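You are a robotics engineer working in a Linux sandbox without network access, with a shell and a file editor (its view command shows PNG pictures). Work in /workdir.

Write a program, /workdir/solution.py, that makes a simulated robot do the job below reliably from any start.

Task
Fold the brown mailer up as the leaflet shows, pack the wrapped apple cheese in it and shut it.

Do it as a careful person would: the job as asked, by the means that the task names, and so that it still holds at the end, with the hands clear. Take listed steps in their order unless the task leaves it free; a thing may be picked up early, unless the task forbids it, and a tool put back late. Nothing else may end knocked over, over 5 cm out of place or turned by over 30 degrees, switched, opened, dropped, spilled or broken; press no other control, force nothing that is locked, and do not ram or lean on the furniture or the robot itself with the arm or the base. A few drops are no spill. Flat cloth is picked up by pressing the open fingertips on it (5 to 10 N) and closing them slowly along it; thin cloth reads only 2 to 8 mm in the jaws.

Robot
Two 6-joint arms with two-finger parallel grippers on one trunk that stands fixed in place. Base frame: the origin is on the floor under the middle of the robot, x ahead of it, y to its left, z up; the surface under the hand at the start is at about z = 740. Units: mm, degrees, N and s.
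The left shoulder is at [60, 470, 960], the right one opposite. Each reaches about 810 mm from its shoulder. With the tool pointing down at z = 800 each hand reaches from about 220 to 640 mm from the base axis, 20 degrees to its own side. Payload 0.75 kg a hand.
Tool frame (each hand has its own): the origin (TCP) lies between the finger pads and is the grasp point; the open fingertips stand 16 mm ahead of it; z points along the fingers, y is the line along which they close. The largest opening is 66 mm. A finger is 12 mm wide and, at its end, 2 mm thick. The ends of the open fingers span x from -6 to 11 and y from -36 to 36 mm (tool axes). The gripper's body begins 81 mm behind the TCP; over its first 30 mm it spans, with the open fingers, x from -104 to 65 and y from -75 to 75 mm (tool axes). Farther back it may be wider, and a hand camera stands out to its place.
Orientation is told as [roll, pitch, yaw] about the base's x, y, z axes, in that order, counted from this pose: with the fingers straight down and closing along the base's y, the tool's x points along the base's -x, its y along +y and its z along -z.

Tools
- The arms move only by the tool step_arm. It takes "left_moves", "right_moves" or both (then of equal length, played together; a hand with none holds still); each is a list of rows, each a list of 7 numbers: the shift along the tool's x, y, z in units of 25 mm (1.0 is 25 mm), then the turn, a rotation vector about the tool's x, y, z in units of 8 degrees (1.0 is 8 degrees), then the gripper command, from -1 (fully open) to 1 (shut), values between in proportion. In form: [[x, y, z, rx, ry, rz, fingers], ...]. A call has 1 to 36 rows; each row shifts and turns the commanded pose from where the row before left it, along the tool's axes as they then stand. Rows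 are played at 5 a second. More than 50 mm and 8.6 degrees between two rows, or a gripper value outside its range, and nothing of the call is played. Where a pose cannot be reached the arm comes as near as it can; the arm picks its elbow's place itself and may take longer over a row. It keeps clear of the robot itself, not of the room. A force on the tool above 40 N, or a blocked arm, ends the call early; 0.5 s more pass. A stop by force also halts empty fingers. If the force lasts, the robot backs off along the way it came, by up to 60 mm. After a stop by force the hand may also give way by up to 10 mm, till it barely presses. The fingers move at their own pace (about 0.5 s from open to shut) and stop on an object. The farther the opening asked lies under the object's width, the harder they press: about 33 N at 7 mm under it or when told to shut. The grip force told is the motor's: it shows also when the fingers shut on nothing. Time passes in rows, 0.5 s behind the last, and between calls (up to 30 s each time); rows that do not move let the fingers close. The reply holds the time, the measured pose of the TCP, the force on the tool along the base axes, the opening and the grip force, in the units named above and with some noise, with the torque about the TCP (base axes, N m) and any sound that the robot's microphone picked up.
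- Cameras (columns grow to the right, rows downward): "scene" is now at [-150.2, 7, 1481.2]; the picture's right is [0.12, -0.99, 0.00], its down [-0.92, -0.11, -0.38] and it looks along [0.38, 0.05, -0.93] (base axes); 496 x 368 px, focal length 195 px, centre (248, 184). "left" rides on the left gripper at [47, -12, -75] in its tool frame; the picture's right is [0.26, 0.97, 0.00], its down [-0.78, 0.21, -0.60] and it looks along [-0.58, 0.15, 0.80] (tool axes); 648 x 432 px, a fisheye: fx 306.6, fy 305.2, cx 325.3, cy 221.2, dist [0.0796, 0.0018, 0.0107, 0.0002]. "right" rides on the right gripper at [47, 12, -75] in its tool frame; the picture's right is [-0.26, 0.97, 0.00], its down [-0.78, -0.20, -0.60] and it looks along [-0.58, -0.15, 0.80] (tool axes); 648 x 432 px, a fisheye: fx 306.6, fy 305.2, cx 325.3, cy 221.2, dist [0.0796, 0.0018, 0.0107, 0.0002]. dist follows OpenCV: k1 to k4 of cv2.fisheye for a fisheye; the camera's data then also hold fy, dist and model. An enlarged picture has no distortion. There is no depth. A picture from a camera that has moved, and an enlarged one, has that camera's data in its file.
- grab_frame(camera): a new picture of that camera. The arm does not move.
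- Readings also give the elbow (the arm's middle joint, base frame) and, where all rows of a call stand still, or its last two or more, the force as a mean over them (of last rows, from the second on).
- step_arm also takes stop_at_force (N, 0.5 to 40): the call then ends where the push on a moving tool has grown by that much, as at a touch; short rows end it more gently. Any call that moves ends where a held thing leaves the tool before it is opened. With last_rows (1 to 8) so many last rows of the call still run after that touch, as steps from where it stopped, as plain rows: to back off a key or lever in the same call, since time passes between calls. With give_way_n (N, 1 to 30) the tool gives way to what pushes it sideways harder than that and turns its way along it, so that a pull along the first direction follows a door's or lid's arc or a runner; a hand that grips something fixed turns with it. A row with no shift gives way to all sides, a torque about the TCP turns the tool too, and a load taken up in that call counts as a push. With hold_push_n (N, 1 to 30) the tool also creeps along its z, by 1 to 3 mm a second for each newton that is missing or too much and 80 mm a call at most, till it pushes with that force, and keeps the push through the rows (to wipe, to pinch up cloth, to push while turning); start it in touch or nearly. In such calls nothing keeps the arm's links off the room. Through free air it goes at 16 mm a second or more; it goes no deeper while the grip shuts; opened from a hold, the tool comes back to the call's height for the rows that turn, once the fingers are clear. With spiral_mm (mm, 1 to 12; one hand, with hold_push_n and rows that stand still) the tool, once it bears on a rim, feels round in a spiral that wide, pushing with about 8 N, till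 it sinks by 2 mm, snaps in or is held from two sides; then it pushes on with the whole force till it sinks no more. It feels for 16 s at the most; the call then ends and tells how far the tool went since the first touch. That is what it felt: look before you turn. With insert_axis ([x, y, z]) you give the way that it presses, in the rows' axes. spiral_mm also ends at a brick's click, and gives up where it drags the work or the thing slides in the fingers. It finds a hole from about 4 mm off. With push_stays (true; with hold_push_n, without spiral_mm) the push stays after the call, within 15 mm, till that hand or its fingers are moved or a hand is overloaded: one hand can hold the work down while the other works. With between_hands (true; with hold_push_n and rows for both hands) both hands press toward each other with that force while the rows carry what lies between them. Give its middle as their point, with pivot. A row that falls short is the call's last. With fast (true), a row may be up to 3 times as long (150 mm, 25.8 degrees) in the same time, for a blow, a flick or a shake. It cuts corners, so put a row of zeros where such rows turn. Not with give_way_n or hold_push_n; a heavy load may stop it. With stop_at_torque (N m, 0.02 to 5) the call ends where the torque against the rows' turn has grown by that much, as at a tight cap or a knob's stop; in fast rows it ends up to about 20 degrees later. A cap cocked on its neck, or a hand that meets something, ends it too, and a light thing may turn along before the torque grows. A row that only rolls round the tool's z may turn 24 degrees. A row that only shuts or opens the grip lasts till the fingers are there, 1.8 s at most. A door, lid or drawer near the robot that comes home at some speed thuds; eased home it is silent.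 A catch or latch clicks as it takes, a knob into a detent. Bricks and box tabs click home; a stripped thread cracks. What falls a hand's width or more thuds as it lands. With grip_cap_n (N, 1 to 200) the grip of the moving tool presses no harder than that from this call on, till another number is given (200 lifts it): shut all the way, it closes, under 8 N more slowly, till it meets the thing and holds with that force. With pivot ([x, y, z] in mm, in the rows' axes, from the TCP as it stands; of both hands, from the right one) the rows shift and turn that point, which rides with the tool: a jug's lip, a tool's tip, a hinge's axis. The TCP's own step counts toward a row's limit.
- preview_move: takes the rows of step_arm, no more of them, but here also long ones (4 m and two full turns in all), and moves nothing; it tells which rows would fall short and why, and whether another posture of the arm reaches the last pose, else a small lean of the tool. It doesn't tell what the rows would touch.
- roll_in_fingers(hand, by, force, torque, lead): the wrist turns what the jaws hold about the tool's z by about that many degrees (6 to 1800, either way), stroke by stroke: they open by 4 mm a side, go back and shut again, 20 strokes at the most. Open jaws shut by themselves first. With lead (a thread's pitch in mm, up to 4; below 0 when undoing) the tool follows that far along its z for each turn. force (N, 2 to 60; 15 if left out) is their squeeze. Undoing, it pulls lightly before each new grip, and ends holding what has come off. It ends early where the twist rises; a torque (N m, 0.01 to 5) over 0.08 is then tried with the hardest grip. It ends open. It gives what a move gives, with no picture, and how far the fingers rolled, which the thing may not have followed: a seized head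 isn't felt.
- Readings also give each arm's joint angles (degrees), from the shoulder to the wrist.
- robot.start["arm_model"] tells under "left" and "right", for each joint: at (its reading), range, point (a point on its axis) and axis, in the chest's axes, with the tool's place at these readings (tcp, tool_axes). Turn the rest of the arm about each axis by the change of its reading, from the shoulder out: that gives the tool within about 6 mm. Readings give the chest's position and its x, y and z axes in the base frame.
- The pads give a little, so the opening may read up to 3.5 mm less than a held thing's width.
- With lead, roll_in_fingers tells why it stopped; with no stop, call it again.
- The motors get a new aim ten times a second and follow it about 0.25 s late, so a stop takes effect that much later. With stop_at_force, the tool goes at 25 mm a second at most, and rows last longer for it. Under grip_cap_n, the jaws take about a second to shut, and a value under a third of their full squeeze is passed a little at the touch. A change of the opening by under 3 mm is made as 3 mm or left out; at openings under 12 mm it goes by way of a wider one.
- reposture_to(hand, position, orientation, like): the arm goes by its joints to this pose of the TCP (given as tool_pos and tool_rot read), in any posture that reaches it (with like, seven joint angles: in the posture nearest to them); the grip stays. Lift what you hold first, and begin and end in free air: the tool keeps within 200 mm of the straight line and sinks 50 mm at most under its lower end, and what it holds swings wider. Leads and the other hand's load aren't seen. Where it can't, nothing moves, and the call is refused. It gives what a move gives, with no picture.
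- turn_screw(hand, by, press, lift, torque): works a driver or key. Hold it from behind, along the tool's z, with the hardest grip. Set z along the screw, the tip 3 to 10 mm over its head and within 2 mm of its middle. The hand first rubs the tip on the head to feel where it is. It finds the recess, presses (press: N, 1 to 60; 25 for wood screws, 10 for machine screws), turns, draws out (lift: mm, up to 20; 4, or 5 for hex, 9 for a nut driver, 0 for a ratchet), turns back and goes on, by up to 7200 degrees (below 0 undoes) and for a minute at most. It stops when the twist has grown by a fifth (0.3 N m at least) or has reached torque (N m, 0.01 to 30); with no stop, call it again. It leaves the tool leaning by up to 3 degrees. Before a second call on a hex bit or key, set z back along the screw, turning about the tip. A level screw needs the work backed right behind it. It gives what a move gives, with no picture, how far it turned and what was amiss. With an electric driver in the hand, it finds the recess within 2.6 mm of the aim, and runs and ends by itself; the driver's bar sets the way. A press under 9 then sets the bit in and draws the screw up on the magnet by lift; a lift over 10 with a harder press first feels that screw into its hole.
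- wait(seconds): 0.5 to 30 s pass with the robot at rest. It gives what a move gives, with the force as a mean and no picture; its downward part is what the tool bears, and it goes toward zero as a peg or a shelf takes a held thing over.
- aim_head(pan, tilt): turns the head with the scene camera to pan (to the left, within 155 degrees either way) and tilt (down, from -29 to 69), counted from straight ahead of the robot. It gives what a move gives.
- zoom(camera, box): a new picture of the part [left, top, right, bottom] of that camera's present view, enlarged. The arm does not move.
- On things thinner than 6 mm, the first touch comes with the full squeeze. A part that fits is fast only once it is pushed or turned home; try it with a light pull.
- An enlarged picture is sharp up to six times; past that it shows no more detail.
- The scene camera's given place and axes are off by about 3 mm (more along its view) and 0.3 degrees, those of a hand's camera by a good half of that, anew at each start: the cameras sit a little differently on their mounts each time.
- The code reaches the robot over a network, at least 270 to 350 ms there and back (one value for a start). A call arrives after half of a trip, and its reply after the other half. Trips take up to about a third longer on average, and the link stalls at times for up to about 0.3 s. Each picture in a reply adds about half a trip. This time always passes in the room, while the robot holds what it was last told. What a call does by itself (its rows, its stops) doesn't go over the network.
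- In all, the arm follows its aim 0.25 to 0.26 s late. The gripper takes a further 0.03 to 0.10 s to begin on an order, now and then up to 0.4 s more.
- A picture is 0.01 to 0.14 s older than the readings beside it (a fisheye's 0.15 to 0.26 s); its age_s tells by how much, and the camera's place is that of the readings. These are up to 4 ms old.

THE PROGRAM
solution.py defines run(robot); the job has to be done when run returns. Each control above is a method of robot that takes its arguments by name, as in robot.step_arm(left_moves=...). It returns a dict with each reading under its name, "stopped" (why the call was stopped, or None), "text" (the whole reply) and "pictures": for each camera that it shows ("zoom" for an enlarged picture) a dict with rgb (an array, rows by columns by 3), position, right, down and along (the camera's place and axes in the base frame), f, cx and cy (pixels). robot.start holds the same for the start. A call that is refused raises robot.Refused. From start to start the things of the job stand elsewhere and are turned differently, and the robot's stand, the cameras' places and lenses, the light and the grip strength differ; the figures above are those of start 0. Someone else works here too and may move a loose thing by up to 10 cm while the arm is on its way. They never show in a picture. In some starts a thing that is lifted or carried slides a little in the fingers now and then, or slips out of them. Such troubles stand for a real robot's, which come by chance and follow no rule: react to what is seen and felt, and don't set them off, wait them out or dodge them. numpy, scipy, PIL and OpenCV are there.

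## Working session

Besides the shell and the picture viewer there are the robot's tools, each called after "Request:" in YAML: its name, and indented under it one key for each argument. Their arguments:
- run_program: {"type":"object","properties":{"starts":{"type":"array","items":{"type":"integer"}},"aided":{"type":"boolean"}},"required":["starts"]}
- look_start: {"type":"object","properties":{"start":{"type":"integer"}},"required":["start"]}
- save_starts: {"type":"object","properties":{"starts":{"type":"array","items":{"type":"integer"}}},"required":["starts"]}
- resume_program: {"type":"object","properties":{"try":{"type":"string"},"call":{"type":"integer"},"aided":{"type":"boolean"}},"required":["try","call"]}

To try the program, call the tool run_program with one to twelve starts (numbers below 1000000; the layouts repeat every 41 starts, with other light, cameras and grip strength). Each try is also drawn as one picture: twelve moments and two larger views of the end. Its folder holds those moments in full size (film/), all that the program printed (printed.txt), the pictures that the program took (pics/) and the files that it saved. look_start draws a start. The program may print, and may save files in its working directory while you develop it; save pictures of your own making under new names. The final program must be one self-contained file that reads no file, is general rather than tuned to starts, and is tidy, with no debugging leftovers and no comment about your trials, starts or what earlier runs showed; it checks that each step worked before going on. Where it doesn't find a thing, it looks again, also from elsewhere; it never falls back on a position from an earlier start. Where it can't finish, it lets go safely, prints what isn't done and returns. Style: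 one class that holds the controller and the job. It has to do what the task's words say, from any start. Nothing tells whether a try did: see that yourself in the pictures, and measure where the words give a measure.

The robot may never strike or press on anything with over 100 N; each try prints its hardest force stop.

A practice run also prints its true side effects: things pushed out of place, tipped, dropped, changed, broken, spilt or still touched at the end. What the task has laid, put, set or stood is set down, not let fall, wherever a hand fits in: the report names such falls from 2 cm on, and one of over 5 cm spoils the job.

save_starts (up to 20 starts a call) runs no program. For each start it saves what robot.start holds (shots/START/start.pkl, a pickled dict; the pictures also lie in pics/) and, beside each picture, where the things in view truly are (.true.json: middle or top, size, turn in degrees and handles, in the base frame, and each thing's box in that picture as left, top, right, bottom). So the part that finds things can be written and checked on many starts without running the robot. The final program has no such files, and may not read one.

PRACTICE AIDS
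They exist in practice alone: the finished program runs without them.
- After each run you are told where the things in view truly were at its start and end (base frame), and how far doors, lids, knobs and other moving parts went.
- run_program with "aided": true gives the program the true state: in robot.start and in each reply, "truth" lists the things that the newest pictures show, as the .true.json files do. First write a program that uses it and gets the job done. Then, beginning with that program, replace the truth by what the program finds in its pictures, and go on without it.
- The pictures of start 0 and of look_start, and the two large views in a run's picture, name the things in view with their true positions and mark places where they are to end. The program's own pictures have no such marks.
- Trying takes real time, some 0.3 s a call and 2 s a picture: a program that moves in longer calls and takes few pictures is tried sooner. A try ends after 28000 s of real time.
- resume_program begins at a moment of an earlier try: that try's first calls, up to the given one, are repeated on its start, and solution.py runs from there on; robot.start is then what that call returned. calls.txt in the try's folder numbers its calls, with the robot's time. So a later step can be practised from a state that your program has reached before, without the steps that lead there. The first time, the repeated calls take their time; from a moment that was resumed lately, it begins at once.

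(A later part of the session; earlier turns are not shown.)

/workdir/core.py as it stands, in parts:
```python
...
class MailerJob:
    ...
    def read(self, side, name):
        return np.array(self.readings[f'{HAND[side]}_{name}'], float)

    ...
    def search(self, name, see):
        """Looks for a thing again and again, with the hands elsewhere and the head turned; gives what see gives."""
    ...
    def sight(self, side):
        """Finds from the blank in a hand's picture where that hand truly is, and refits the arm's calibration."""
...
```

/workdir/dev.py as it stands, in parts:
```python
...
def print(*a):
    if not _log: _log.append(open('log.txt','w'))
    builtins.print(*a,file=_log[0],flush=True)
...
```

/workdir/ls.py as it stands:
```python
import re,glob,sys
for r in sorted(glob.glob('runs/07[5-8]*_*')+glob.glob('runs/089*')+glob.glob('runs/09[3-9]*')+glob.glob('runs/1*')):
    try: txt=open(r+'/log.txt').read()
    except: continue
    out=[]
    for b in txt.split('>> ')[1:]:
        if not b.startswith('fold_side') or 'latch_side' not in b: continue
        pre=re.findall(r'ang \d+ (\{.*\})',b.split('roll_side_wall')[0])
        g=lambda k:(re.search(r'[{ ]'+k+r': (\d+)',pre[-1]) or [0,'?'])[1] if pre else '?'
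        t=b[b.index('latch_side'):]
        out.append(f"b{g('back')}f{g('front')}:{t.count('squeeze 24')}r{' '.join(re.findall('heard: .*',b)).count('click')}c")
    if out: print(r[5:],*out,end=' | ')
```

Request:
run_program:
  starts: [65,1051,1022,1021,1017,1025]
  aided: true

```text
start 65: the program ran to its end; ended at 1237 s after 589 calls; force stops 0; side effects: none; picture: runs/098_start65/film.png
truly, at the start (base frame, mm): brown mailer middle [398.0, 213.0, 741.0], turned -80.0 degrees; wrapped apple cheese middle [420.0, -170.0, 756.0], turned -90.0 degrees; brown mailer inside top [402.0, 214.0, 743.0], turned -80.0 degrees; brown mailer right inner wall middle [433.0, 17.0, 741.0], turned to 0.0 degrees (shut 90.0, open 0.0); brown mailer right front ear middle [329.0, 77.0, 741.0], turned to -0.0 degrees (shut 90.0, open 0.0); brown mailer right wall top middle [427.0, 51.0, 741.0], turned to 0.0 degrees (shut 90.0, open 0.0); brown mailer right outer wall middle [421.0, 85.0, 741.0], turned to 0.0 degrees (shut 90.0, open 0.0); brown mailer front wall middle [307.0, 197.0, 741.0], turned to 0.0 degrees (shut 90.0, open 0.0); brown mailer left front ear middle [287.0, 318.0, 741.0], turned to -0.0 degrees (shut 90.0, open 0.0); brown mailer left outer wall middle [376.0, 341.0, 741.0], turned to 0.0 degrees (shut 90.0, open 0.0); brown mailer left wall top middle [370.0, 376.0, 741.0], turned to 0.0 degrees (shut 90.0, open 0.0); brown mailer right back ear middle [510.0, 109.0, 741.0], turned to 0.0 degrees (shut 90.0, open 0.0); brown mailer back wall middle [490.0, 230.0, 741.0], turned to -0.0 degrees (shut 90.0, open 0.0); brown mailer left back ear middle [467.0, 350.0, 741.0], turned to 0.0 degrees (shut 90.0, open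 0.0); brown mailer left inner wall middle [364.0, 409.0, 741.0], turned to 0.0 degrees (shut 90.0, open 0.0); brown mailer lid middle [580.0, 245.0, 741.0], turned to 0.0 degrees (shut 90.0, open 0.0)
truly, at the end (base frame, mm): brown mailer middle [402.0, 7.0, 741.0], turned -89.0 degrees; brown mailer right wall top middle [403.0, -88.0, 804.0], turned to 90.5 degrees (shut 90.0, open 0.0); brown mailer left wall top middle [400.0, 102.0, 805.0], turned to 85.4 degrees (shut 90.0, open 0.0); brown mailer right outer wall middle [403.0, -91.0, 773.0], turned to 89.6 degrees (shut 90.0, open 0.0); brown mailer left outer wall middle [400.0, 106.0, 773.0], turned to 89.6 degrees (shut 90.0, open 0.0); brown mailer right inner wall middle [403.0, -85.0, 773.0], turned to 89.9 degrees (shut 90.0, open 0.0); brown mailer right front ear middle [369.0, -88.0, 772.0], turned to 89.5 degrees (shut 90.0, open 0.0); brown mailer right lid wing middle [403.0, -81.0, 779.0], turned to 87.9 degrees (shut 90.0, open 0.0); brown mailer left front ear middle [366.0, 102.0, 772.0], turned to 89.5 degrees (shut 90.0, open 0.0); brown mailer left inner wall middle [400.0, 99.0, 774.0], turned to 93.9 degrees (shut 90.0, open 0.0); brown mailer left back ear middle [434.0, 103.0, 771.0], turned to 89.6 degrees (shut 90.0, open 0.0); brown mailer left lid wing middle [400.0, 95.0, 779.0], turned to 89.0 degrees (shut 90.0, open 0.0); brown mailer lid middle [402.0, 7.0, 802.0], turned to 91.0 degrees (shut 90.0, open 0.0); brown mailer tuck flap middle [343.0, 6.0, 772.0], turned to 88.6 degrees (shut 90.0, open 0.0); brown mailer front wall middle [340.0, 6.0, 773.0], turned to 89.2 degrees (shut 90.0, open 0.0); brown mailer back wall middle [462.0, 8.0, 773.0], turned to 91.2 degrees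 (shut 90.0, open 0.0)
truly, parts that move: brown mailer right inner wall turns from 90 (shut) to 0 (open) degrees: 0 at the start, 0 to 110 on the way, 89.9 at the end; brown mailer right front ear turns from 90 (shut) to 0 (open) degrees: -0 at the start, -66.6 to 149.3 on the way, 89.5 at the end; brown mailer right wall top turns from 90 (shut) to 0 (open) degrees: 0 at the start, -0.4 to 103.6 on the way, 90.5 at the end; brown mailer right outer wall turns from 90 (shut) to 0 (open) degrees: 0 at the start, -0.1 to 90.4 on the way, 89.6 at the end; brown mailer front wall turns from 90 (shut) to 0 (open) degrees: 0 at the start, 0 to 157.3 on the way, 89.2 at the end; brown mailer left front ear turns from 90 (shut) to 0 (open) degrees: -0 at the start, -66.6 to 144.8 on the way, 89.5 at the end; brown mailer left outer wall turns from 90 (shut) to 0 (open) degrees: 0 at the start, -1.3 to 90.4 on the way, 89.6 at the end; brown mailer left wall top turns from 90 (shut) to 0 (open) degrees: 0 at the start, -0.5 to 98.9 on the way, 85.4 at the end

start 1051: the program ran to its end; ended at 1274 s after 602 calls; force stops 0; side effects: none; picture: runs/098_start1051/film.png
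truly, at the start (base frame, mm): brown mailer middle [455.0, 258.0, 741.0], turned -67.0 degrees; wrapped apple cheese middle [456.0, -83.0, 756.0], turned -90.0 degrees; brown mailer inside top [459.0, 260.0, 743.0], turned -67.0 degrees; brown mailer left front ear middle [322.0, 335.0, 741.0], turned to -0.0 degrees (shut 90.0, open 0.0); brown mailer front wall middle [370.0, 222.0, 741.0], turned to 0.0 degrees (shut 90.0, open 0.0); brown mailer left outer wall middle [404.0, 378.0, 741.0], turned to 0.0 degrees (shut 90.0, open 0.0); brown mailer left wall top middle [390.0, 410.0, 741.0], turned to 0.0 degrees (shut 90.0, open 0.0); brown mailer left inner wall middle [377.0, 442.0, 741.0], turned to 0.0 degrees (shut 90.0, open 0.0); brown mailer left back ear middle [491.0, 407.0, 741.0], turned to 0.0 degrees (shut 90.0, open 0.0); brown mailer back wall middle [541.0, 295.0, 741.0], turned to -0.0 degrees (shut 90.0, open 0.0); brown mailer right front ear middle [419.0, 110.0, 741.0], turned to -0.0 degrees (shut 90.0, open 0.0); brown mailer right outer wall middle [506.0, 139.0, 741.0], turned to 0.0 degrees (shut 90.0, open 0.0); brown mailer right wall top middle [520.0, 107.0, 741.0], turned to 0.0 degrees (shut 90.0, open 0.0); brown mailer right back ear middle [587.0, 182.0, 741.0], turned to 0.0 degrees (shut 90.0, open 0.0); brown mailer left lid wing middle [582.0, 433.0, 741.0], turned to 0.0 degrees (shut 90.0, open 0.0); brown mailer lid middle [624.0, 331.0, 741.0], turned to 0.0 degrees (shut 90.0, open 0.0)
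truly, at the end (base frame, mm): brown mailer middle [396.0, 13.0, 741.0], turned -92.0 degrees; wrapped apple cheese middle [398.0, 14.0, 759.0], turned -1.0 degrees; brown mailer right wall top middle [394.0, -82.0, 804.0], turned to 94.9 degrees (shut 90.0, open 0.0); brown mailer left wall top middle [399.0, 108.0, 805.0], turned to 81.0 degrees (shut 90.0, open 0.0); brown mailer right outer wall middle [393.0, -86.0, 773.0], turned to 89.6 degrees (shut 90.0, open 0.0); brown mailer left outer wall middle [399.0, 111.0, 773.0], turned to 89.6 degrees (shut 90.0, open 0.0); brown mailer right inner wall middle [394.0, -79.0, 773.0], turned to 85.5 degrees (shut 90.0, open 0.0); brown mailer right front ear middle [359.0, -81.0, 772.0], turned to 89.5 degrees (shut 90.0, open 0.0); brown mailer right lid wing middle [394.0, -75.0, 779.0], turned to 87.9 degrees (shut 90.0, open 0.0); brown mailer left inner wall middle [399.0, 104.0, 775.0], turned to 98.3 degrees (shut 90.0, open 0.0); brown mailer left front ear middle [364.0, 109.0, 772.0], turned to 89.5 degrees (shut 90.0, open 0.0); brown mailer left back ear middle [432.0, 107.0, 771.0], turned to 89.6 degrees (shut 90.0, open 0.0); brown mailer left lid wing middle [399.0, 100.0, 779.0], turned to 89.0 degrees (shut 90.0, open 0.0); brown mailer lid middle [396.0, 13.0, 802.0], turned to 91.0 degrees (shut 90.0, open 0.0); brown mailer back wall middle [457.0, 11.0, 773.0], turned to 91.2 degrees (shut 90.0, open 0.0); brown mailer tuck flap middle [337.0, 15.0, 772.0], turned to 88.6 degrees (shut 90.0, open 0.0)
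truly, parts that move: brown mailer left front ear turns from 90 (shut) to 0 (open) degrees: -0 at the start, -62.4 to 146.4 on the way, 89.5 at the end; brown mailer front wall turns from 90 (shut) to 0 (open) degrees: 0 at the start, 0 to 157.1 on the way, 89.2 at the end; brown mailer left outer wall turns from 90 (shut) to 0 (open) degrees: 0 at the start, -0.2 to 90.1 on the way, 89.6 at the end; brown mailer left wall top turns from 90 (shut) to 0 (open) degrees: 0 at the start, -2.9 to 95.1 on the way, 81 at the end; brown mailer left inner wall turns from 90 (shut) to 0 (open) degrees: 0 at the start, 0 to 106.9 on the way, 98.3 at the end; brown mailer left back ear turns from 90 (shut) to 0 (open) degrees: 0 at the start, -47.4 to 153.9 on the way, 89.6 at the end; brown mailer back wall turns from 90 (shut) to 0 (open) degrees: -0 at the start, -0.1 to 152.9 on the way, 91.2 at the end; brown mailer right front ear turns from 90 (shut) to 0 (open) degrees: -0 at the start, -65.9 to 148.2 on the way, 89.5 at the end

start 1022: the program ran to its end; ended at 1169 s after 559 calls; force stops 0; side effects: none; picture: runs/098_start1022/film.png
truly, at the start (base frame, mm): brown mailer middle [318.0, 247.0, 741.0], turned -77.0 degrees; wrapped apple cheese middle [341.0, -133.0, 756.0], turned -87.0 degrees; brown mailer inside top [322.0, 248.0, 743.0], turned -77.0 degrees; brown mailer right inner wall middle [363.0, 53.0, 741.0], turned to 0.0 degrees (shut 90.0, open 0.0); brown mailer right wall top middle [355.0, 87.0, 741.0], turned to 0.0 degrees (shut 90.0, open 0.0); brown mailer right front ear middle [257.0, 107.0, 741.0], turned to -0.0 degrees (shut 90.0, open 0.0); brown mailer right outer wall middle [348.0, 121.0, 741.0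], turned to 0.0 degrees (shut 90.0, open 0.0); brown mailer left inner wall middle [274.0, 441.0, 741.0], turned to 0.0 degrees (shut 90.0, open 0.0); brown mailer left back ear middle [380.0, 387.0, 741.0], turned to 0.0 degrees (shut 90.0, open 0.0); brown mailer left wall top middle [281.0, 408.0, 741.0], turned to 0.0 degrees (shut 90.0, open 0.0); brown mailer left outer wall middle [289.0, 374.0, 741.0], turned to 0.0 degrees (shut 90.0, open 0.0); brown mailer right back ear middle [435.0, 149.0, 741.0], turned to 0.0 degrees (shut 90.0, open 0.0); brown mailer left lid wing middle [474.0, 397.0, 741.0], turned to 0.0 degrees (shut 90.0, open 0.0); brown mailer front wall middle [228.0, 227.0, 741.0], turned to 0.0 degrees (shut 90.0, open 0.0); brown mailer left front ear middle [202.0, 346.0, 741.0], turned to -0.0 degrees (shut 90.0, open 0.0); brown mailer back wall middle [409.0, 268.0, 741.0], turned to -0.0 degrees (shut 90.0, open 0.0)
truly, at the end (base frame, mm): brown mailer middle [379.0, 20.0, 741.0], turned -92.0 degrees; wrapped apple cheese middle [381.0, 33.0, 759.0], turned -1.0 degrees; brown mailer right wall top middle [376.0, -75.0, 805.0], turned to 81.8 degrees (shut 90.0, open 0.0); brown mailer left wall top middle [382.0, 115.0, 805.0], turned to 80.8 degrees (shut 90.0, open 0.0); brown mailer right outer wall middle [376.0, -79.0, 773.0], turned to 89.7 degrees (shut 90.0, open 0.0); brown mailer left outer wall middle [382.0, 118.0, 773.0], turned to 89.6 degrees (shut 90.0, open 0.0); brown mailer right inner wall middle [376.0, -72.0, 774.0], turned to 98.5 degrees (shut 90.0, open 0.0); brown mailer right front ear middle [341.0, -74.0, 772.0], turned to 89.6 degrees (shut 90.0, open 0.0); brown mailer right lid wing middle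 [376.0, -68.0, 779.0], turned to 87.9 degrees (shut 90.0, open 0.0); brown mailer left inner wall middle [382.0, 111.0, 775.0], turned to 98.4 degrees (shut 90.0, open 0.0); brown mailer left front ear middle [348.0, 116.0, 772.0], turned to 89.5 degrees (shut 90.0, open 0.0); brown mailer left lid wing middle [382.0, 107.0, 779.0], turned to 89.0 degrees (shut 90.0, open 0.0); brown mailer left back ear middle [416.0, 114.0, 771.0], turned to 89.6 degrees (shut 90.0, open 0.0); brown mailer lid middle [379.0, 20.0, 802.0], turned to 91.0 degrees (shut 90.0, open 0.0); brown mailer tuck flap middle [320.0, 22.0, 772.0], turned to 88.6 degrees (shut 90.0, open 0.0); brown mailer front wall middle [317.0, 22.0, 773.0], turned to 89.2 degrees (shut 90.0, open 0.0)
truly, parts that move: brown mailer right inner wall turns from 90 (shut) to 0 (open) degrees: 0 at the start, 0 to 109.7 on the way, 98.5 at the end; brown mailer right wall top turns from 90 (shut) to 0 (open) degrees: 0 at the start, -2.3 to 100.4 on the way, 81.8 at the end; brown mailer right front ear turns from 90 (shut) to 0 (open) degrees: -0 at the start, -68.9 to 148 on the way, 89.6 at the end; brown mailer right outer wall turns from 90 (shut) to 0 (open) degrees: 0 at the start, -0.1 to 90.4 on the way, 89.7 at the end; brown mailer left inner wall turns from 90 (shut) to 0 (open) degrees: 0 at the start, 0 to 106.5 on the way, 98.4 at the end; brown mailer left back ear turns from 90 (shut) to 0 (open) degrees: 0 at the start, -47.2 to 152 on the way, 89.6 at the end; brown mailer left wall top turns from 90 (shut) to 0 (open) degrees: 0 at the start, -2.1 to 98.2 on the way, 80.8 at the end; brown mailer left outer wall turns from 90 (shut) to 0 (open) degrees: 0 at the start, -0.3 to 90.1 on the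 way, 89.6 at the end

start 1021: the program ran to its end; ended at 1147 s after 533 calls; force stops 0; side effects: none; picture: runs/098_start1021/film.png
truly, at the start (base frame, mm): brown mailer middle [330.0, 196.0, 741.0], turned -109.0 degrees; wrapped apple cheese middle [334.0, -184.0, 756.0], turned -89.0 degrees; brown mailer inside top [334.0, 195.0, 743.0], turned -109.0 degrees; brown mailer right inner wall middle [264.0, 8.0, 741.0], turned to 0.0 degrees (shut 90.0, open 0.0); brown mailer right back ear middle [376.0, 50.0, 741.0], turned to 0.0 degrees (shut 90.0, open 0.0); brown mailer right wall top middle [276.0, 41.0, 741.0], turned to 0.0 degrees (shut 90.0, open 0.0); brown mailer right outer wall middle [287.0, 74.0, 741.0], turned to 0.0 degrees (shut 90.0, open 0.0); brown mailer right lid wing middle [469.0, 31.0, 741.0], turned to 0.0 degrees (shut 90.0, open 0.0); brown mailer left inner wall middle [397.0, 384.0, 741.0], turned to 0.0 degrees (shut 90.0, open 0.0); brown mailer left wall top middle [385.0, 352.0, 741.0], turned to 0.0 degrees (shut 90.0, open 0.0); brown mailer left outer wall middle [374.0, 319.0, 741.0], turned to 0.0 degrees (shut 90.0, open 0.0); brown mailer left back ear middle [458.0, 281.0, 741.0], turned to 0.0 degrees (shut 90.0, open 0.0); brown mailer left front ear middle [285.0, 342.0, 741.0], turned to -0.0 degrees (shut 90.0, open 0.0); brown mailer right front ear middle [203.0, 111.0, 741.0], turned to -0.0 degrees (shut 90.0, open 0.0); brown mailer back wall middle [418.0, 165.0, 741.0], turned to -0.0 degrees (shut 90.0, open 0.0); brown mailer left lid wing middle [542.0, 239.0, 741.0], turned to 0.0 degrees (shut 90.0, open 0.0)
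truly, at the end (base frame, mm): brown mailer middle [393.0, 4.0, 741.0], turned -92.0 degrees; brown mailer right wall top middle [389.0, -91.0, 804.0], turned to 94.9 degrees (shut 90.0, open 0.0); brown mailer left wall top middle [397.0, 99.0, 805.0], turned to 79.8 degrees (shut 90.0, open 0.0); brown mailer right outer wall middle [389.0, -94.0, 773.0], turned to 89.6 degrees (shut 90.0, open 0.0); brown mailer left outer wall middle [397.0, 102.0, 773.0], turned to 89.6 degrees (shut 90.0, open 0.0); brown mailer right inner wall middle [389.0, -88.0, 773.0], turned to 85.5 degrees (shut 90.0, open 0.0); brown mailer right front ear middle [355.0, -90.0, 772.0], turned to 89.5 degrees (shut 90.0, open 0.0); brown mailer right lid wing middle [390.0, -84.0, 779.0], turned to 87.9 degrees (shut 90.0, open 0.0); brown mailer left inner wall middle [397.0, 95.0, 775.0], turned to 99.4 degrees (shut 90.0, open 0.0); brown mailer left front ear middle [362.0, 100.0, 772.0], turned to 89.5 degrees (shut 90.0, open 0.0); brown mailer left back ear middle [430.0, 98.0, 771.0], turned to 89.6 degrees (shut 90.0, open 0.0); brown mailer left lid wing middle [397.0, 91.0, 779.0], turned to 89.0 degrees (shut 90.0, open 0.0); brown mailer lid middle [393.0, 4.0, 802.0], turned to 91.0 degrees (shut 90.0, open 0.0); brown mailer tuck flap middle [334.0, 6.0, 772.0], turned to 88.6 degrees (shut 90.0, open 0.0); brown mailer back wall middle [454.0, 2.0, 773.0], turned to 91.2 degrees (shut 90.0, open 0.0); brown mailer front wall middle [331.0, 7.0, 773.0], turned to 89.2 degrees (shut 90.0, open 0.0)
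truly, parts that move: brown mailer right inner wall turns from 90 (shut) to 0 (open) degrees: 0 at the start, 0 to 109.6 on the way, 85.5 at the end; brown mailer right back ear turns from 90 (shut) to 0 (open) degrees: 0 at the start, -55.2 to 154.4 on the way, 89.5 at the end; brown mailer right wall top turns from 90 (shut) to 0 (open) degrees: 0 at the start, -0.4 to 105.1 on the way, 94.9 at the end; brown mailer right outer wall turns from 90 (shut) to 0 (open) degrees: 0 at the start, -0.1 to 90.4 on the way, 89.6 at the end; brown mailer right lid wing turns from 90 (shut) to 0 (open) degrees: 0 at the start, -0.6 to 88.8 on the way, 87.9 at the end; brown mailer left inner wall turns from 90 (shut) to 0 (open) degrees: 0 at the start, 0 to 110.1 on the way, 99.4 at the end; brown mailer left wall top turns from 90 (shut) to 0 (open) degrees: 0 at the start, -3.2 to 95.5 on the way, 79.8 at the end; brown mailer left outer wall turns from 90 (shut) to 0 (open) degrees: 0 at the start, -0.6 to 90.1 on the way, 89.6 at the end

start 1017: the program ran to its end; ended at 1239 s after 583 calls; force stops 0; side effects: none; picture: runs/098_start1017/film.png
truly, at the start (base frame, mm): brown mailer middle [357.0, 164.0, 741.0], turned -79.0 degrees; wrapped apple cheese middle [370.0, -170.0, 756.0], turned -90.0 degrees; brown mailer inside top [361.0, 165.0, 743.0], turned -79.0 degrees; brown mailer left wall top middle [327.0, 326.0, 741.0], turned to 0.0 degrees (shut 90.0, open 0.0); brown mailer left outer wall middle [333.0, 292.0, 741.0], turned to 0.0 degrees (shut 90.0, open 0.0); brown mailer left back ear middle [425.0, 302.0, 741.0], turned to 0.0 degrees (shut 90.0, open 0.0); brown mailer left inner wall middle [320.0, 360.0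, 741.0], turned to 0.0 degrees (shut 90.0, open 0.0); brown mailer right inner wall middle [394.0, -31.0, 741.0], turned to 0.0 degrees (shut 90.0, open 0.0); brown mailer right wall top middle [388.0, 3.0, 741.0], turned to 0.0 degrees (shut 90.0, open 0.0); brown mailer left front ear middle [244.0, 268.0, 741.0], turned to -0.0 degrees (shut 90.0, open 0.0); brown mailer left lid wing middle [519.0, 307.0, 741.0], turned to 0.0 degrees (shut 90.0, open 0.0); brown mailer right front ear middle [290.0, 27.0, 741.0], turned to -0.0 degrees (shut 90.0, open 0.0); brown mailer right outer wall middle [381.0, 37.0, 741.0], turned to 0.0 degrees (shut 90.0, open 0.0); brown mailer back wall middle [449.0, 182.0, 741.0], turned to -0.0 degrees (shut 90.0, open 0.0); brown mailer front wall middle [266.0, 147.0, 741.0], turned to 0.0 degrees (shut 90.0, open 0.0); brown mailer right back ear middle [470.0, 61.0, 741.0], turned to 0.0 degrees (shut 90.0, open 0.0)
truly, at the end (base frame, mm): brown mailer middle [406.0, 6.0, 741.0], turned -90.0 degrees; brown mailer left wall top middle [406.0, 101.0, 805.0], turned to 80.5 degrees (shut 90.0, open 0.0); brown mailer right wall top middle [405.0, -90.0, 805.0], turned to 81.4 degrees (shut 90.0, open 0.0); brown mailer left outer wall middle [406.0, 104.0, 773.0], turned to 89.6 degrees (shut 90.0, open 0.0); brown mailer right outer wall middle [405.0, -93.0, 773.0], turned to 89.7 degrees (shut 90.0, open 0.0); brown mailer left inner wall middle [406.0, 97.0, 775.0], turned to 98.8 degrees (shut 90.0, open 0.0); brown mailer left front ear middle [372.0, 101.0, 772.0], turned to 89.5 degrees (shut 90.0, open 0.0); brown mailer left back ear middle [440.0, 100.0, 771.0], turned to 89.6 degrees (shut 90.0, open 0.0);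 brown mailer left lid wing middle [406.0, 93.0, 779.0], turned to 89.0 degrees (shut 90.0, open 0.0); brown mailer right inner wall middle [405.0, -86.0, 774.0], turned to 98.9 degrees (shut 90.0, open 0.0); brown mailer right front ear middle [371.0, -89.0, 772.0], turned to 89.6 degrees (shut 90.0, open 0.0); brown mailer right lid wing middle [405.0, -82.0, 779.0], turned to 87.9 degrees (shut 90.0, open 0.0); brown mailer lid middle [406.0, 6.0, 802.0], turned to 91.0 degrees (shut 90.0, open 0.0); brown mailer tuck flap middle [347.0, 6.0, 772.0], turned to 88.6 degrees (shut 90.0, open 0.0); brown mailer front wall middle [344.0, 6.0, 773.0], turned to 89.2 degrees (shut 90.0, open 0.0); brown mailer back wall middle [467.0, 5.0, 773.0], turned to 91.2 degrees (shut 90.0, open 0.0)
truly, parts that move: brown mailer left wall top turns from 90 (shut) to 0 (open) degrees: 0 at the start, -0.4 to 98.8 on the way, 80.5 at the end; brown mailer left outer wall turns from 90 (shut) to 0 (open) degrees: 0 at the start, -0.6 to 90.4 on the way, 89.6 at the end; brown mailer left back ear turns from 90 (shut) to 0 (open) degrees: 0 at the start, -43.8 to 155.9 on the way, 89.6 at the end; brown mailer left inner wall turns from 90 (shut) to 0 (open) degrees: 0 at the start, 0 to 105.9 on the way, 98.8 at the end; brown mailer right inner wall turns from 90 (shut) to 0 (open) degrees: 0 at the start, 0 to 110.5 on the way, 98.9 at the end; brown mailer right wall top turns from 90 (shut) to 0 (open) degrees: 0 at the start, -0.4 to 94.8 on the way, 81.4 at the end; brown mailer left front ear turns from 90 (shut) to 0 (open) degrees: -0 at the start, -62.9 to 146.2 on the way, 89.5 at the end; brown mailer left lid wing turns from 90 (shut) to 0 (open) degrees: 0 at the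 start, 0 to 89.5 on the way, 89 at the end

start 1025: the program ran to its end; ended at 1169 s after 553 calls; force stops 0; side effects: none; picture: runs/098_start1025/film.png
truly, at the start (base frame, mm): brown mailer middle [370.0, 352.0, 741.0], turned -73.0 degrees; wrapped apple cheese middle [352.0, -80.0, 756.0], turned -90.0 degrees; brown mailer inside top [374.0, 353.0, 743.0], turned -73.0 degrees; brown mailer right front ear middle [318.0, 208.0, 741.0], turned to -0.0 degrees (shut 90.0, open 0.0); brown mailer right inner wall middle [428.0, 162.0, 741.0], turned to 0.0 degrees (shut 90.0, open 0.0); brown mailer right wall top middle [418.0, 195.0, 741.0], turned to 0.0 degrees (shut 90.0, open 0.0); brown mailer left front ear middle [247.0, 443.0, 741.0], turned to -0.0 degrees (shut 90.0, open 0.0); brown mailer front wall middle [281.0, 325.0, 741.0], turned to 0.0 degrees (shut 90.0, open 0.0); brown mailer right outer wall middle [408.0, 228.0, 741.0], turned to 0.0 degrees (shut 90.0, open 0.0); brown mailer left outer wall middle [332.0, 477.0, 741.0], turned to 0.0 degrees (shut 90.0, open 0.0); brown mailer left wall top middle [322.0, 510.0, 741.0], turned to 0.0 degrees (shut 90.0, open 0.0); brown mailer left inner wall middle [312.0, 543.0, 741.0], turned to 0.0 degrees (shut 90.0, open 0.0); brown mailer left back ear middle [422.0, 496.0, 741.0], turned to 0.0 degrees (shut 90.0, open 0.0); brown mailer back wall middle [459.0, 379.0, 741.0], turned to -0.0 degrees (shut 90.0, open 0.0); brown mailer right back ear middle [493.0, 262.0, 741.0], turned to 0.0 degrees (shut 90.0, open 0.0); brown mailer left lid wing middle [515.0, 512.0, 741.0], turned to 0.0 degrees (shut 90.0, open 0.0)
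truly, at the end (base frame, mm): brown mailer middle [394.0, 11.0, 741.0], turned -94.0 degrees; wrapped apple cheese middle [396.0, 16.0, 759.0], turned -3.0 degrees; brown mailer right wall top middle [388.0, -84.0, 804.0], turned to 91.8 degrees (shut 90.0, open 0.0); brown mailer left wall top middle [401.0, 106.0, 805.0], turned to 80.4 degrees (shut 90.0, open 0.0); brown mailer right outer wall middle [387.0, -88.0, 773.0], turned to 89.6 degrees (shut 90.0, open 0.0); brown mailer left outer wall middle [401.0, 109.0, 773.0], turned to 89.6 degrees (shut 90.0, open 0.0); brown mailer right inner wall middle [388.0, -81.0, 773.0], turned to 88.6 degrees (shut 90.0, open 0.0); brown mailer right front ear middle [353.0, -82.0, 772.0], turned to 89.5 degrees (shut 90.0, open 0.0); brown mailer right lid wing middle [388.0, -77.0, 779.0], turned to 87.9 degrees (shut 90.0, open 0.0); brown mailer left inner wall middle [401.0, 102.0, 775.0], turned to 98.9 degrees (shut 90.0, open 0.0); brown mailer left front ear middle [367.0, 108.0, 772.0], turned to 89.5 degrees (shut 90.0, open 0.0); brown mailer left back ear middle [434.0, 103.0, 771.0], turned to 89.6 degrees (shut 90.0, open 0.0); brown mailer left lid wing middle [401.0, 98.0, 779.0], turned to 89.0 degrees (shut 90.0, open 0.0); brown mailer lid middle [395.0, 11.0, 802.0], turned to 91.0 degrees (shut 90.0, open 0.0); brown mailer back wall middle [455.0, 6.0, 773.0], turned to 91.2 degrees (shut 90.0, open 0.0); brown mailer tuck flap middle [336.0, 15.0, 772.0], turned to 88.6 degrees (shut 90.0, open 0.0)
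truly, parts that move: brown mailer right front ear turns from 90 (shut) to 0 (open) degrees: -0 at the start, -58.3 to 148.8 on the way, 89.5 at the end; brown mailer right inner wall turns from 90 (shut) to 0 (open) degrees: 0 at the start, 0 to 110.1 on the way, 88.6 at the end; brown mailer right wall top turns from 90 (shut) to 0 (open) degrees: 0 at the start, -0.8 to 100.4 on the way, 91.8 at the end; brown mailer left front ear turns from 90 (shut) to 0 (open) degrees: -0 at the start, -58.3 to 148.6 on the way, 89.5 at the end; brown mailer front wall turns from 90 (shut) to 0 (open) degrees: 0 at the start, 0 to 154.8 on the way, 89.2 at the end; brown mailer right outer wall turns from 90 (shut) to 0 (open) degrees: 0 at the start, -0.1 to 90.4 on the way, 89.6 at the end; brown mailer left outer wall turns from 90 (shut) to 0 (open) degrees: 0 at the start, -0.4 to 90 on the way, 89.6 at the end; brown mailer left wall top turns from 90 (shut) to 0 (open) degrees: 0 at the start, -0.5 to 96 on the way, 80.4 at the end
```

```bash
cd /workdir && python3 an.py 098; python3 ls.py | tr '|' '\n' | grep 098; grep -c "sight.*False" runs/098_*/log.txt | tr '\n' ' '; cmp core.py core_v8.py && echo same
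```

```text
098_start1017 crease_front#209 w61/44 {x: 408>397, base: 0>36} seen mailer 53.1; crease_front#238 again; oback#294 [-10,4,4]; shift_mailer#315 again | The mailer is folded and shut, with the cheese in it.
098_start1021 pack_cheese#480 [-8,-2,-1] | The mailer is folded and shut, with the cheese in it.
098_start1022 crease_front#204 w61/45; crease_front#230 again; wings#525 [-15,9,0] | The mailer is folded and shut, with the cheese in it.
098_start1025  | The mailer is folded and shut, with the cheese in it.
098_start1051 crease_front#232 w61/45 {x: 409>396, base: 0>37} seen mailer 46.4; crease_front#263 again | The mailer is folded and shut, with the cheese in it.
098_start65 oback#288 {back: 92>84, lid: 1>12, left back ear: -26>-56}; shift_mailer#531 again; wings#550 [-6,9,1]; crease_tuck#566 {right wing: 87>100} | The mailer is folded and shut, with the cheese in it.
 098_start1017 b79f87:2r2c b88f88:1r2c 
 098_start1021 b82f87:1r2c b88f88:2r2c 
 098_start1022 b81f85:1r2c b88f88:2r2c 
 098_start1025 b81f85:2r2c b88f88:1r2c 
 098_start1051 b80f87:1r2c b88f88:2r2c 
 098_start65 b79f87:2r2c b88f88:2r2c 
runs/098_start1017/log.txt:0 runs/098_start1021/log.txt:0 runs/098_start1022/log.txt:0 runs/098_start1025/log.txt:0 runs/098_start1051/log.txt:0 runs/098_start65/log.txt:0 same
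```

View /workdir/runs/098_start65/film.png

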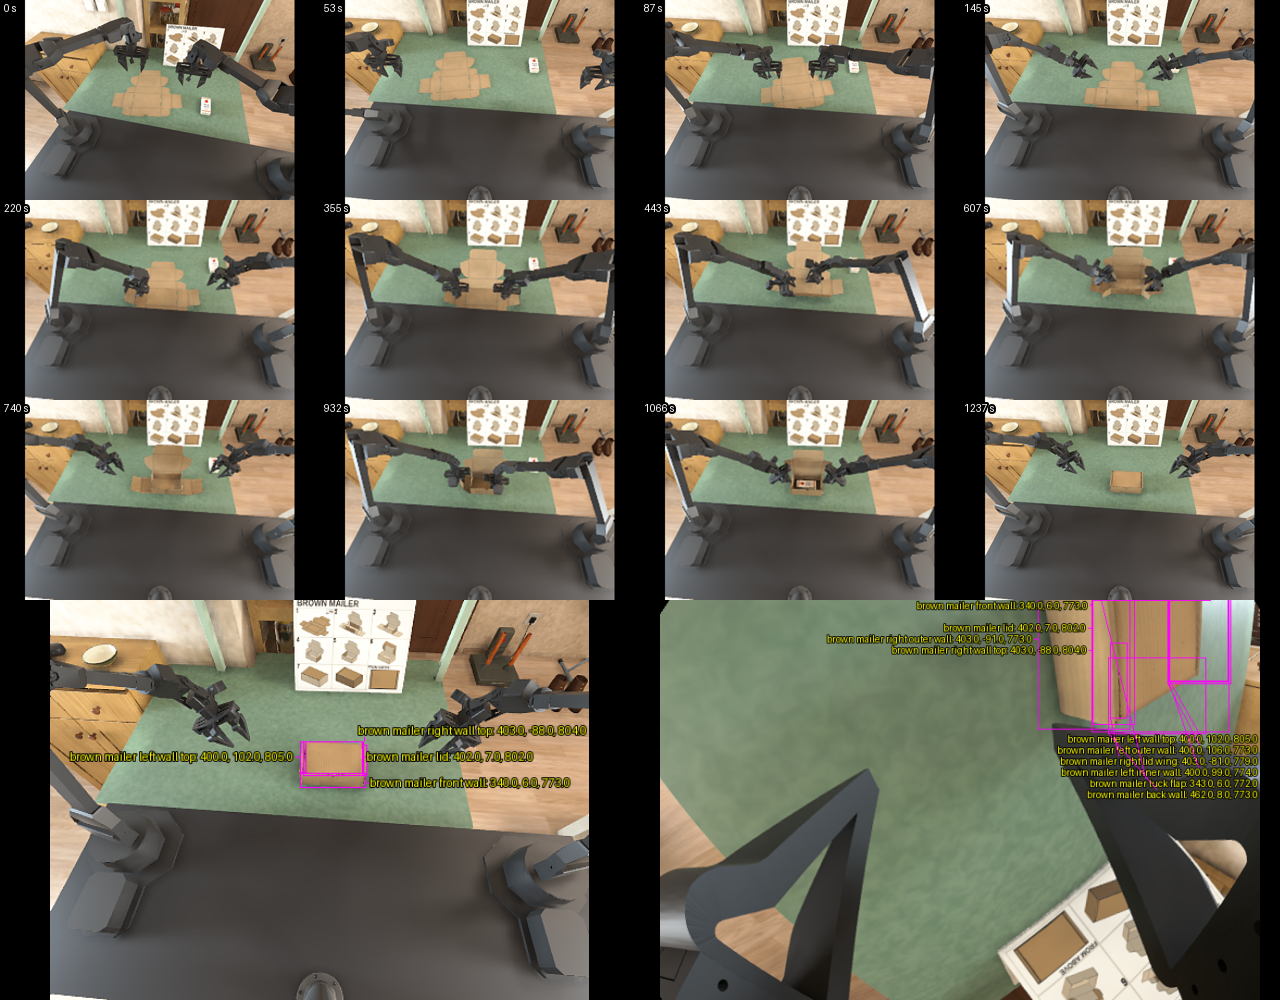

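```bash
cd /workdir && for s in 1017 1022 1051; do echo "-- $s"; awk '/^>> crease_front_wall/{f=1} /^>> overbend_front/{f=0} f' runs/098_start$s/log.txt | cut -c1-150 | grep -v " go$" | sed 's/ \+/ /g'; done
```

```text
-- 1017
>> crease_front_wall
197 l tip [-94.5 73.6 2. ] err [ 0.7 -0.1 -0.2] F [-3.7 7.7 22.6] w 65.8 pressed
198 l tip [-62.7 73.9 2.8] err [ 1.8 0.2 -0.6] F [-2.9 6.4 21.6] w 61.4 [-124.1 73.7 0.4] squeeze 46.0 9.4
199 l tip [-62.7 73.6 3.4] err [-0. -0.2 0.4] F [-5. 5.1 22.3] w 61.2 [-123.5 73.7 10.4] tip_over
 ! 200 stopped in row 5 (left hand): the held thing left the tool; the commanded pose is now the measured one
202 l tip [-65.9 75.3 3.2] err [ 4.1 1.6 -3.9] F [-2.2 3.1 18.2] w 44.2 [-104.2 75.2 25.3] tip_over
203 l tip [-64.6 74. 3.6] err [-2. -0.1 1.4] F [-4.2 4.4 25.3] w 62.6 [-118.3 74.2 35.7] squeeze 66.0 0.1
 seen mailer 53.1
 ang 206 {Lback ear: 2, Linner: 18, Rinner: 18, back: 37, front: 7} [409.0, 10.0, 779.0] 0.0 36
 MISREAD 206 {'x': '408>397', 'base': '0>36'}
== crease_front_wall: call 209 t 393.1 397.4 9.3 -0.0
>> press_base_down
216 r tip [-12.3 125.2 4.9] err [-0.3 0.3 -0.3] F [ 1.3 -0.9 15. ] w 0.0 pressed
 ang 219 {Lback ear: 2, Linner: 18, Rinner: 18, back: 38, front: 7} [396.0, 11.0, 742.0] 0.0 0
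== press_base_down: call 222 t 418.7 394.6 10.0 -0.1
>> crease_front_wall
226 l tip [-96.2 77.1 2.7] err [ 0.4 0. -0.1] F [-0.4 -1. 27.4] w 65.8 pressed
227 l tip [-64.9 77.2 3.6] err [ 2. 0.3 -0.5] F [ 1.5 -2.8 24.7] w 59.3 [-124.2 77.3 1. ] squeeze 46.0 12.2
228 l tip [-64.9 76.6 4.1] err [-0.1 -0.6 0.3] F [-5.9 5.9 26.2] w 59.3 [-123.8 76.7 11. ] tip_over
229 l tip [-63.7 76.8 5. ] err [ 1.1 -0.4 1.2] F [-6.4 7.4 26.5] w 59.1 [-115.1 76.9 34.1] tip_over
230 l tip [-62.8 76.5 5.9] err [ 2. -0.6 0.9] F [-6.4 6.5 25.3] w 59.1 [-104.8 76.7 47.5] tip_over
231 l tip [-64.4 76.7 5. ] err [ 0.4 -0.5 -0.1] F [ 3.9 -3.6 14.6] w 59.1 [-120. 76.8 25. ] tip_over
232 l tip [-63.3 76.7 4. ] err [-1.2 -0.4 -0.2] F [ 2.9 -4.3 16. ] w 64.6 [-124.2 77. 25.7] squeeze 66.0 0.1
 ang 235 {Lback ear: 2, Linner: 18, Rinner: 18, back: 38, front: 22} [395.0, 11.0, 742.0] 0.0 0
== crease_front_wall: call 238 t 458.9 392.9 9.9 -0.2
-- 1022
>> crease_front_wall
194 l tip [-91.7 73.2 3.3] err [ 0.7 -0. 0.1] F [-5.3 6.6 23.5] w 65.5 pressed
195 l tip [-58.7 73.6 4.1] err [ 3.1 0.2 -0.3] F [-4.2 5.9 24.1] w 61.2 [-119.8 73.3 1.6] squeeze 46.0 8.2
196 l tip [-59.3 73.3 4.3] err [-0.4 -0.3 0.3] F [-5.7 7.5 23.5] w 60.9 [-119.7 73.5 11.8] tip_over
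197 l tip [-60.5 74.9 4.1] err [ 4.8 1.5 -4.2] F [ 1.5 -2.3 15.9] w 44.8 [-99.6 75.1 26. ] tip_over
198 l tip [-56.4 73. 4. ] err [ 0.7 -0.3 0.9] F [-5.5 4.6 5.8] w 64.8 [-112.4 73.5 36.5] squeeze 66.0 0.1
 ang 201 {Rinner: 16, Linner: 16, front: 5, back: 39} [396.0, 0.0, 742.0] -1.0 0
== crease_front_wall: call 204 t 370.8 399.9 1.3 -0.6
>> crease_front_wall
211 l tip [-95.6 76.8 3. ] err [ 0.2 0. -1. ] F [-1.8 -1.4 26.5] w 65.5 pressed
212 l tip [-63.8 77.8 4.3] err [ 3.2 1.1 -0.9] F [-0.2 0.7 23.2] w 57.4 [-121.2 77.9 1.7] squeeze 46.0 11.3
213 l tip [-63.2 77.9 4.3] err [-0.2 1. -0.9] F [-2.2 -2.1 26.4] w 65.5 [-128.6 77.8 1.7] squeeze 66.0 0.2
218 l tip [-91.9 74. 3.6] err [ 0.3 0.2 -0.1] F [-5.2 7.2 26.1] w 65.5 pressed
219 l tip [-59. 73.9 3.9] err [ 2.8 0.2 -0.9] F [-2.7 3.1 25.5] w 60.5 [-119.5 74. 1.8] squeeze 46.0 10.0
220 l tip [-59.3 73.7 4.4] err [-0.3 -0.1 0.5] F [-5.6 5.4 24.5] w 60.5 [-119.3 74. 11.6] tip_over
221 l tip [-58.5 73.5 5.4] err [ 0.7 -0.1 1.2] F [-5.9 7. 23.4] w 59.8 [-110.5 74.1 34.9] tip_over
222 l tip [-58.2 73.7 5.6] err [ 0.8 -0. -0.2] F [-7.2 9.1 26.1] w 59.1 [-100.4 74.2 47. ] tip_over
223 l tip [-59.7 73.8 5.1] err [-0.8 -0. -0.5] F [ 2.7 -5. 15.7] w 59.1 [-115.3 74.1 25. ] tip_over
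224 l tip [-57.5 73.5 7.2] err [-1.9 -0.3 2.9] F [-2.5 3. 0.1] w 66.1 [-119.7 74. 29.6] squeeze 66.0 0.2
 ang 227 {Rinner: 16, Linner: 16, front: 22, back: 39} [396.0, 0.0, 742.0] -1.0 0
== crease_front_wall: call 230 t 429.1 400.4 1.8 -1.0
-- 1051
>> crease_front_wall
220 l tip [-95. 77.4 0.9] err [-0. -0.4 -0.8] F [-0.5 -3.8 26.3] w 65.5 pressed
221 l tip [-62.9 78. 2.2] err [ 0. 0. -0.8] F [-2. 1.2 25.2] w 64.1 [-127. 77.8 -0.4] squeeze 46.0 9.0
222 l tip [-62.9 77.6 2.7] err [ 1.4 -0.3 0.2] F [-5.9 7.2 22.5] w 61.2 [-123.7 77.7 10. ] tip_over
 ! 223 stopped in row 5 (left hand): the held thing left the tool; the commanded pose is now the measured one
225 l tip [-64. 78.1 3.4] err [ 5.6 0.2 -2.8] F [ 2.9 -2.2 17.2] w 45.4 [-103.5 78.1 25.8] tip_over
226 l tip [-59.7 76.9 3. ] err [ 1.6 -1. 2.1] F [-6.5 5. 6.6] w 65.5 [-116.2 77. 36.2] squeeze 66.0 0.1
 seen mailer 46.4
 ang 229 {front: 6, Linner: 16, back: 38, Rinner: 18} [413.0, 1.0, 779.0] 0.0 37
 MISREAD 229 {'x': '409>396', 'base': '0>37'}
== crease_front_wall: call 232 t 421.4 396.1 4.0 -0.3
>> press_base_down
238 r tip [ -8.2 125.9 7.4] err [0.6 0.2 0.4] F [-3.7 -3.5 15.3] w 0.0 pressed
 ang 241 {front: 6, Linner: 16, back: 38, Rinner: 18} [399.0, 2.0, 742.0] 0.0 0
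== press_base_down: call 244 t 446.1 394.2 4.7 -0.4
>> crease_front_wall
251 l tip [-97.1 77.8 1.8] err [-0.1 -0.4 -0.5] F [ 1.6 -3.8 26.1] w 65.9 pressed
252 l tip [-64.9 77.7 3.7] err [ 2.6 -0.4 -0. ] F [ 0. 0.7 23.9] w 58.7 [-123.6 77.9 0.9] squeeze 46.0 11.5
253 l tip [-64.8 77.2 4.2] err [ 0. -0.4 0.3] F [-6.8 7.2 23.8] w 58.7 [-123.1 77.5 11. ] tip_over
254 l tip [-63.3 78.1 4.7] err [1.3 0.4 0.8] F [-7.1 7.9 26.4] w 58.7 [-114.5 78.4 33.5] tip_over
255 l tip [-62.5 78.1 5. ] err [2.2 0.3 0. ] F [-8. 7.4 24.9] w 58.3 [-104.2 78.3 45.8] tip_over
256 l tip [-64.4 77.5 4.3] err [ 0.2 -0.2 -0.5] F [ 5.4 -5.4 14.3] w 58.7 [-119.7 77.7 24. ] tip_over
257 l tip [-62.5 76.2 5.9] err [-1.2 -1.4 2.4] F [-0.5 0.7 0.7] w 65.9 [-124.5 76.4 28.2] squeeze 66.0 0.0
 ang 260 {front: 17, Linner: 16, back: 38, Rinner: 18} [401.0, 1.0, 741.0] -1.0 0
== crease_front_wall: call 263 t 491.7 396.0 3.6 -0.8
```

```bash
cd /workdir && cat > fc.py <<'E'
import re,glob,sys
rows={}
for r in sorted(glob.glob('runs/07[0-9]*')+glob.glob('runs/08*')+glob.glob('runs/09*')+glob.glob('runs/1*')):
    try: txt=open(r+'/log.txt').read()
    except: continue
    for b in txt.split('>> ')[1:]:
        name=b.split()[0]
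        if name not in('crease_front_wall','crease_inner_wall','crease_back_ear'): continue
        L=[l for l in b.split('\n') if ' tip ' in l]
        sq=[i for i,l in enumerate(L) if re.search(r'squeeze (0|4\d)',l)]
        if not sq: continue
        i=sq[-1]; g=float(L[i].split()[-1]); w=[float(re.search(r' w ([\d.]+)',l)[1]) for l in L[i:] if 'squeeze 66' not in l]
        a=re.findall(r'ang \d+ (\{.*\})',b)
        ok=min(w)>51
        rows.setdefault(name,[]).append((w[0],g,ok,r[5:8]))
for name,v in rows.items():
    print(name,len(v),'failed',sum(not x[2] for x in v))
    for lo,hi in((0,11),(11,20)):
        u=sorted(x for x in v if lo<=x[1]<hi)
        print('  grip',lo,hi,' '.join(f"{x[0]:.1f}{'' if x[2] else 'X'}" for x in u) if name=='crease_front_wall' else f"n={len(u)} fails at "+' '.join(f'{x[0]:.1f}' for x in u if not x[2]))
E
python3 fc.py
```

```text
crease_inner_wall 71 failed 0
  grip 0 11 n=70 fails at 
  grip 11 20 n=1 fails at 
crease_back_ear 35 failed 0
  grip 0 11 n=35 fails at 
  grip 11 20 n=0 fails at 
crease_front_wall 48 failed 12
  grip 0 11 49.5X 55.4X 56.2 56.3 56.4 56.8X 56.8 56.8 58.1 58.1 58.2 58.3 58.6 58.6 58.7X 58.8 58.8 59.0 59.2 59.2 59.2 59.4 59.6 59.8 59.9 60.2 60.3 60.3 60.4 60.4 60.5 60.7 61.1X 61.2X 61.4 61.4 61.4X 61.4X 61.6X 62.9 64.1X
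  grip 11 20 58.7 59.3 60.7 61.0 61.4X 61.4X 61.7
```

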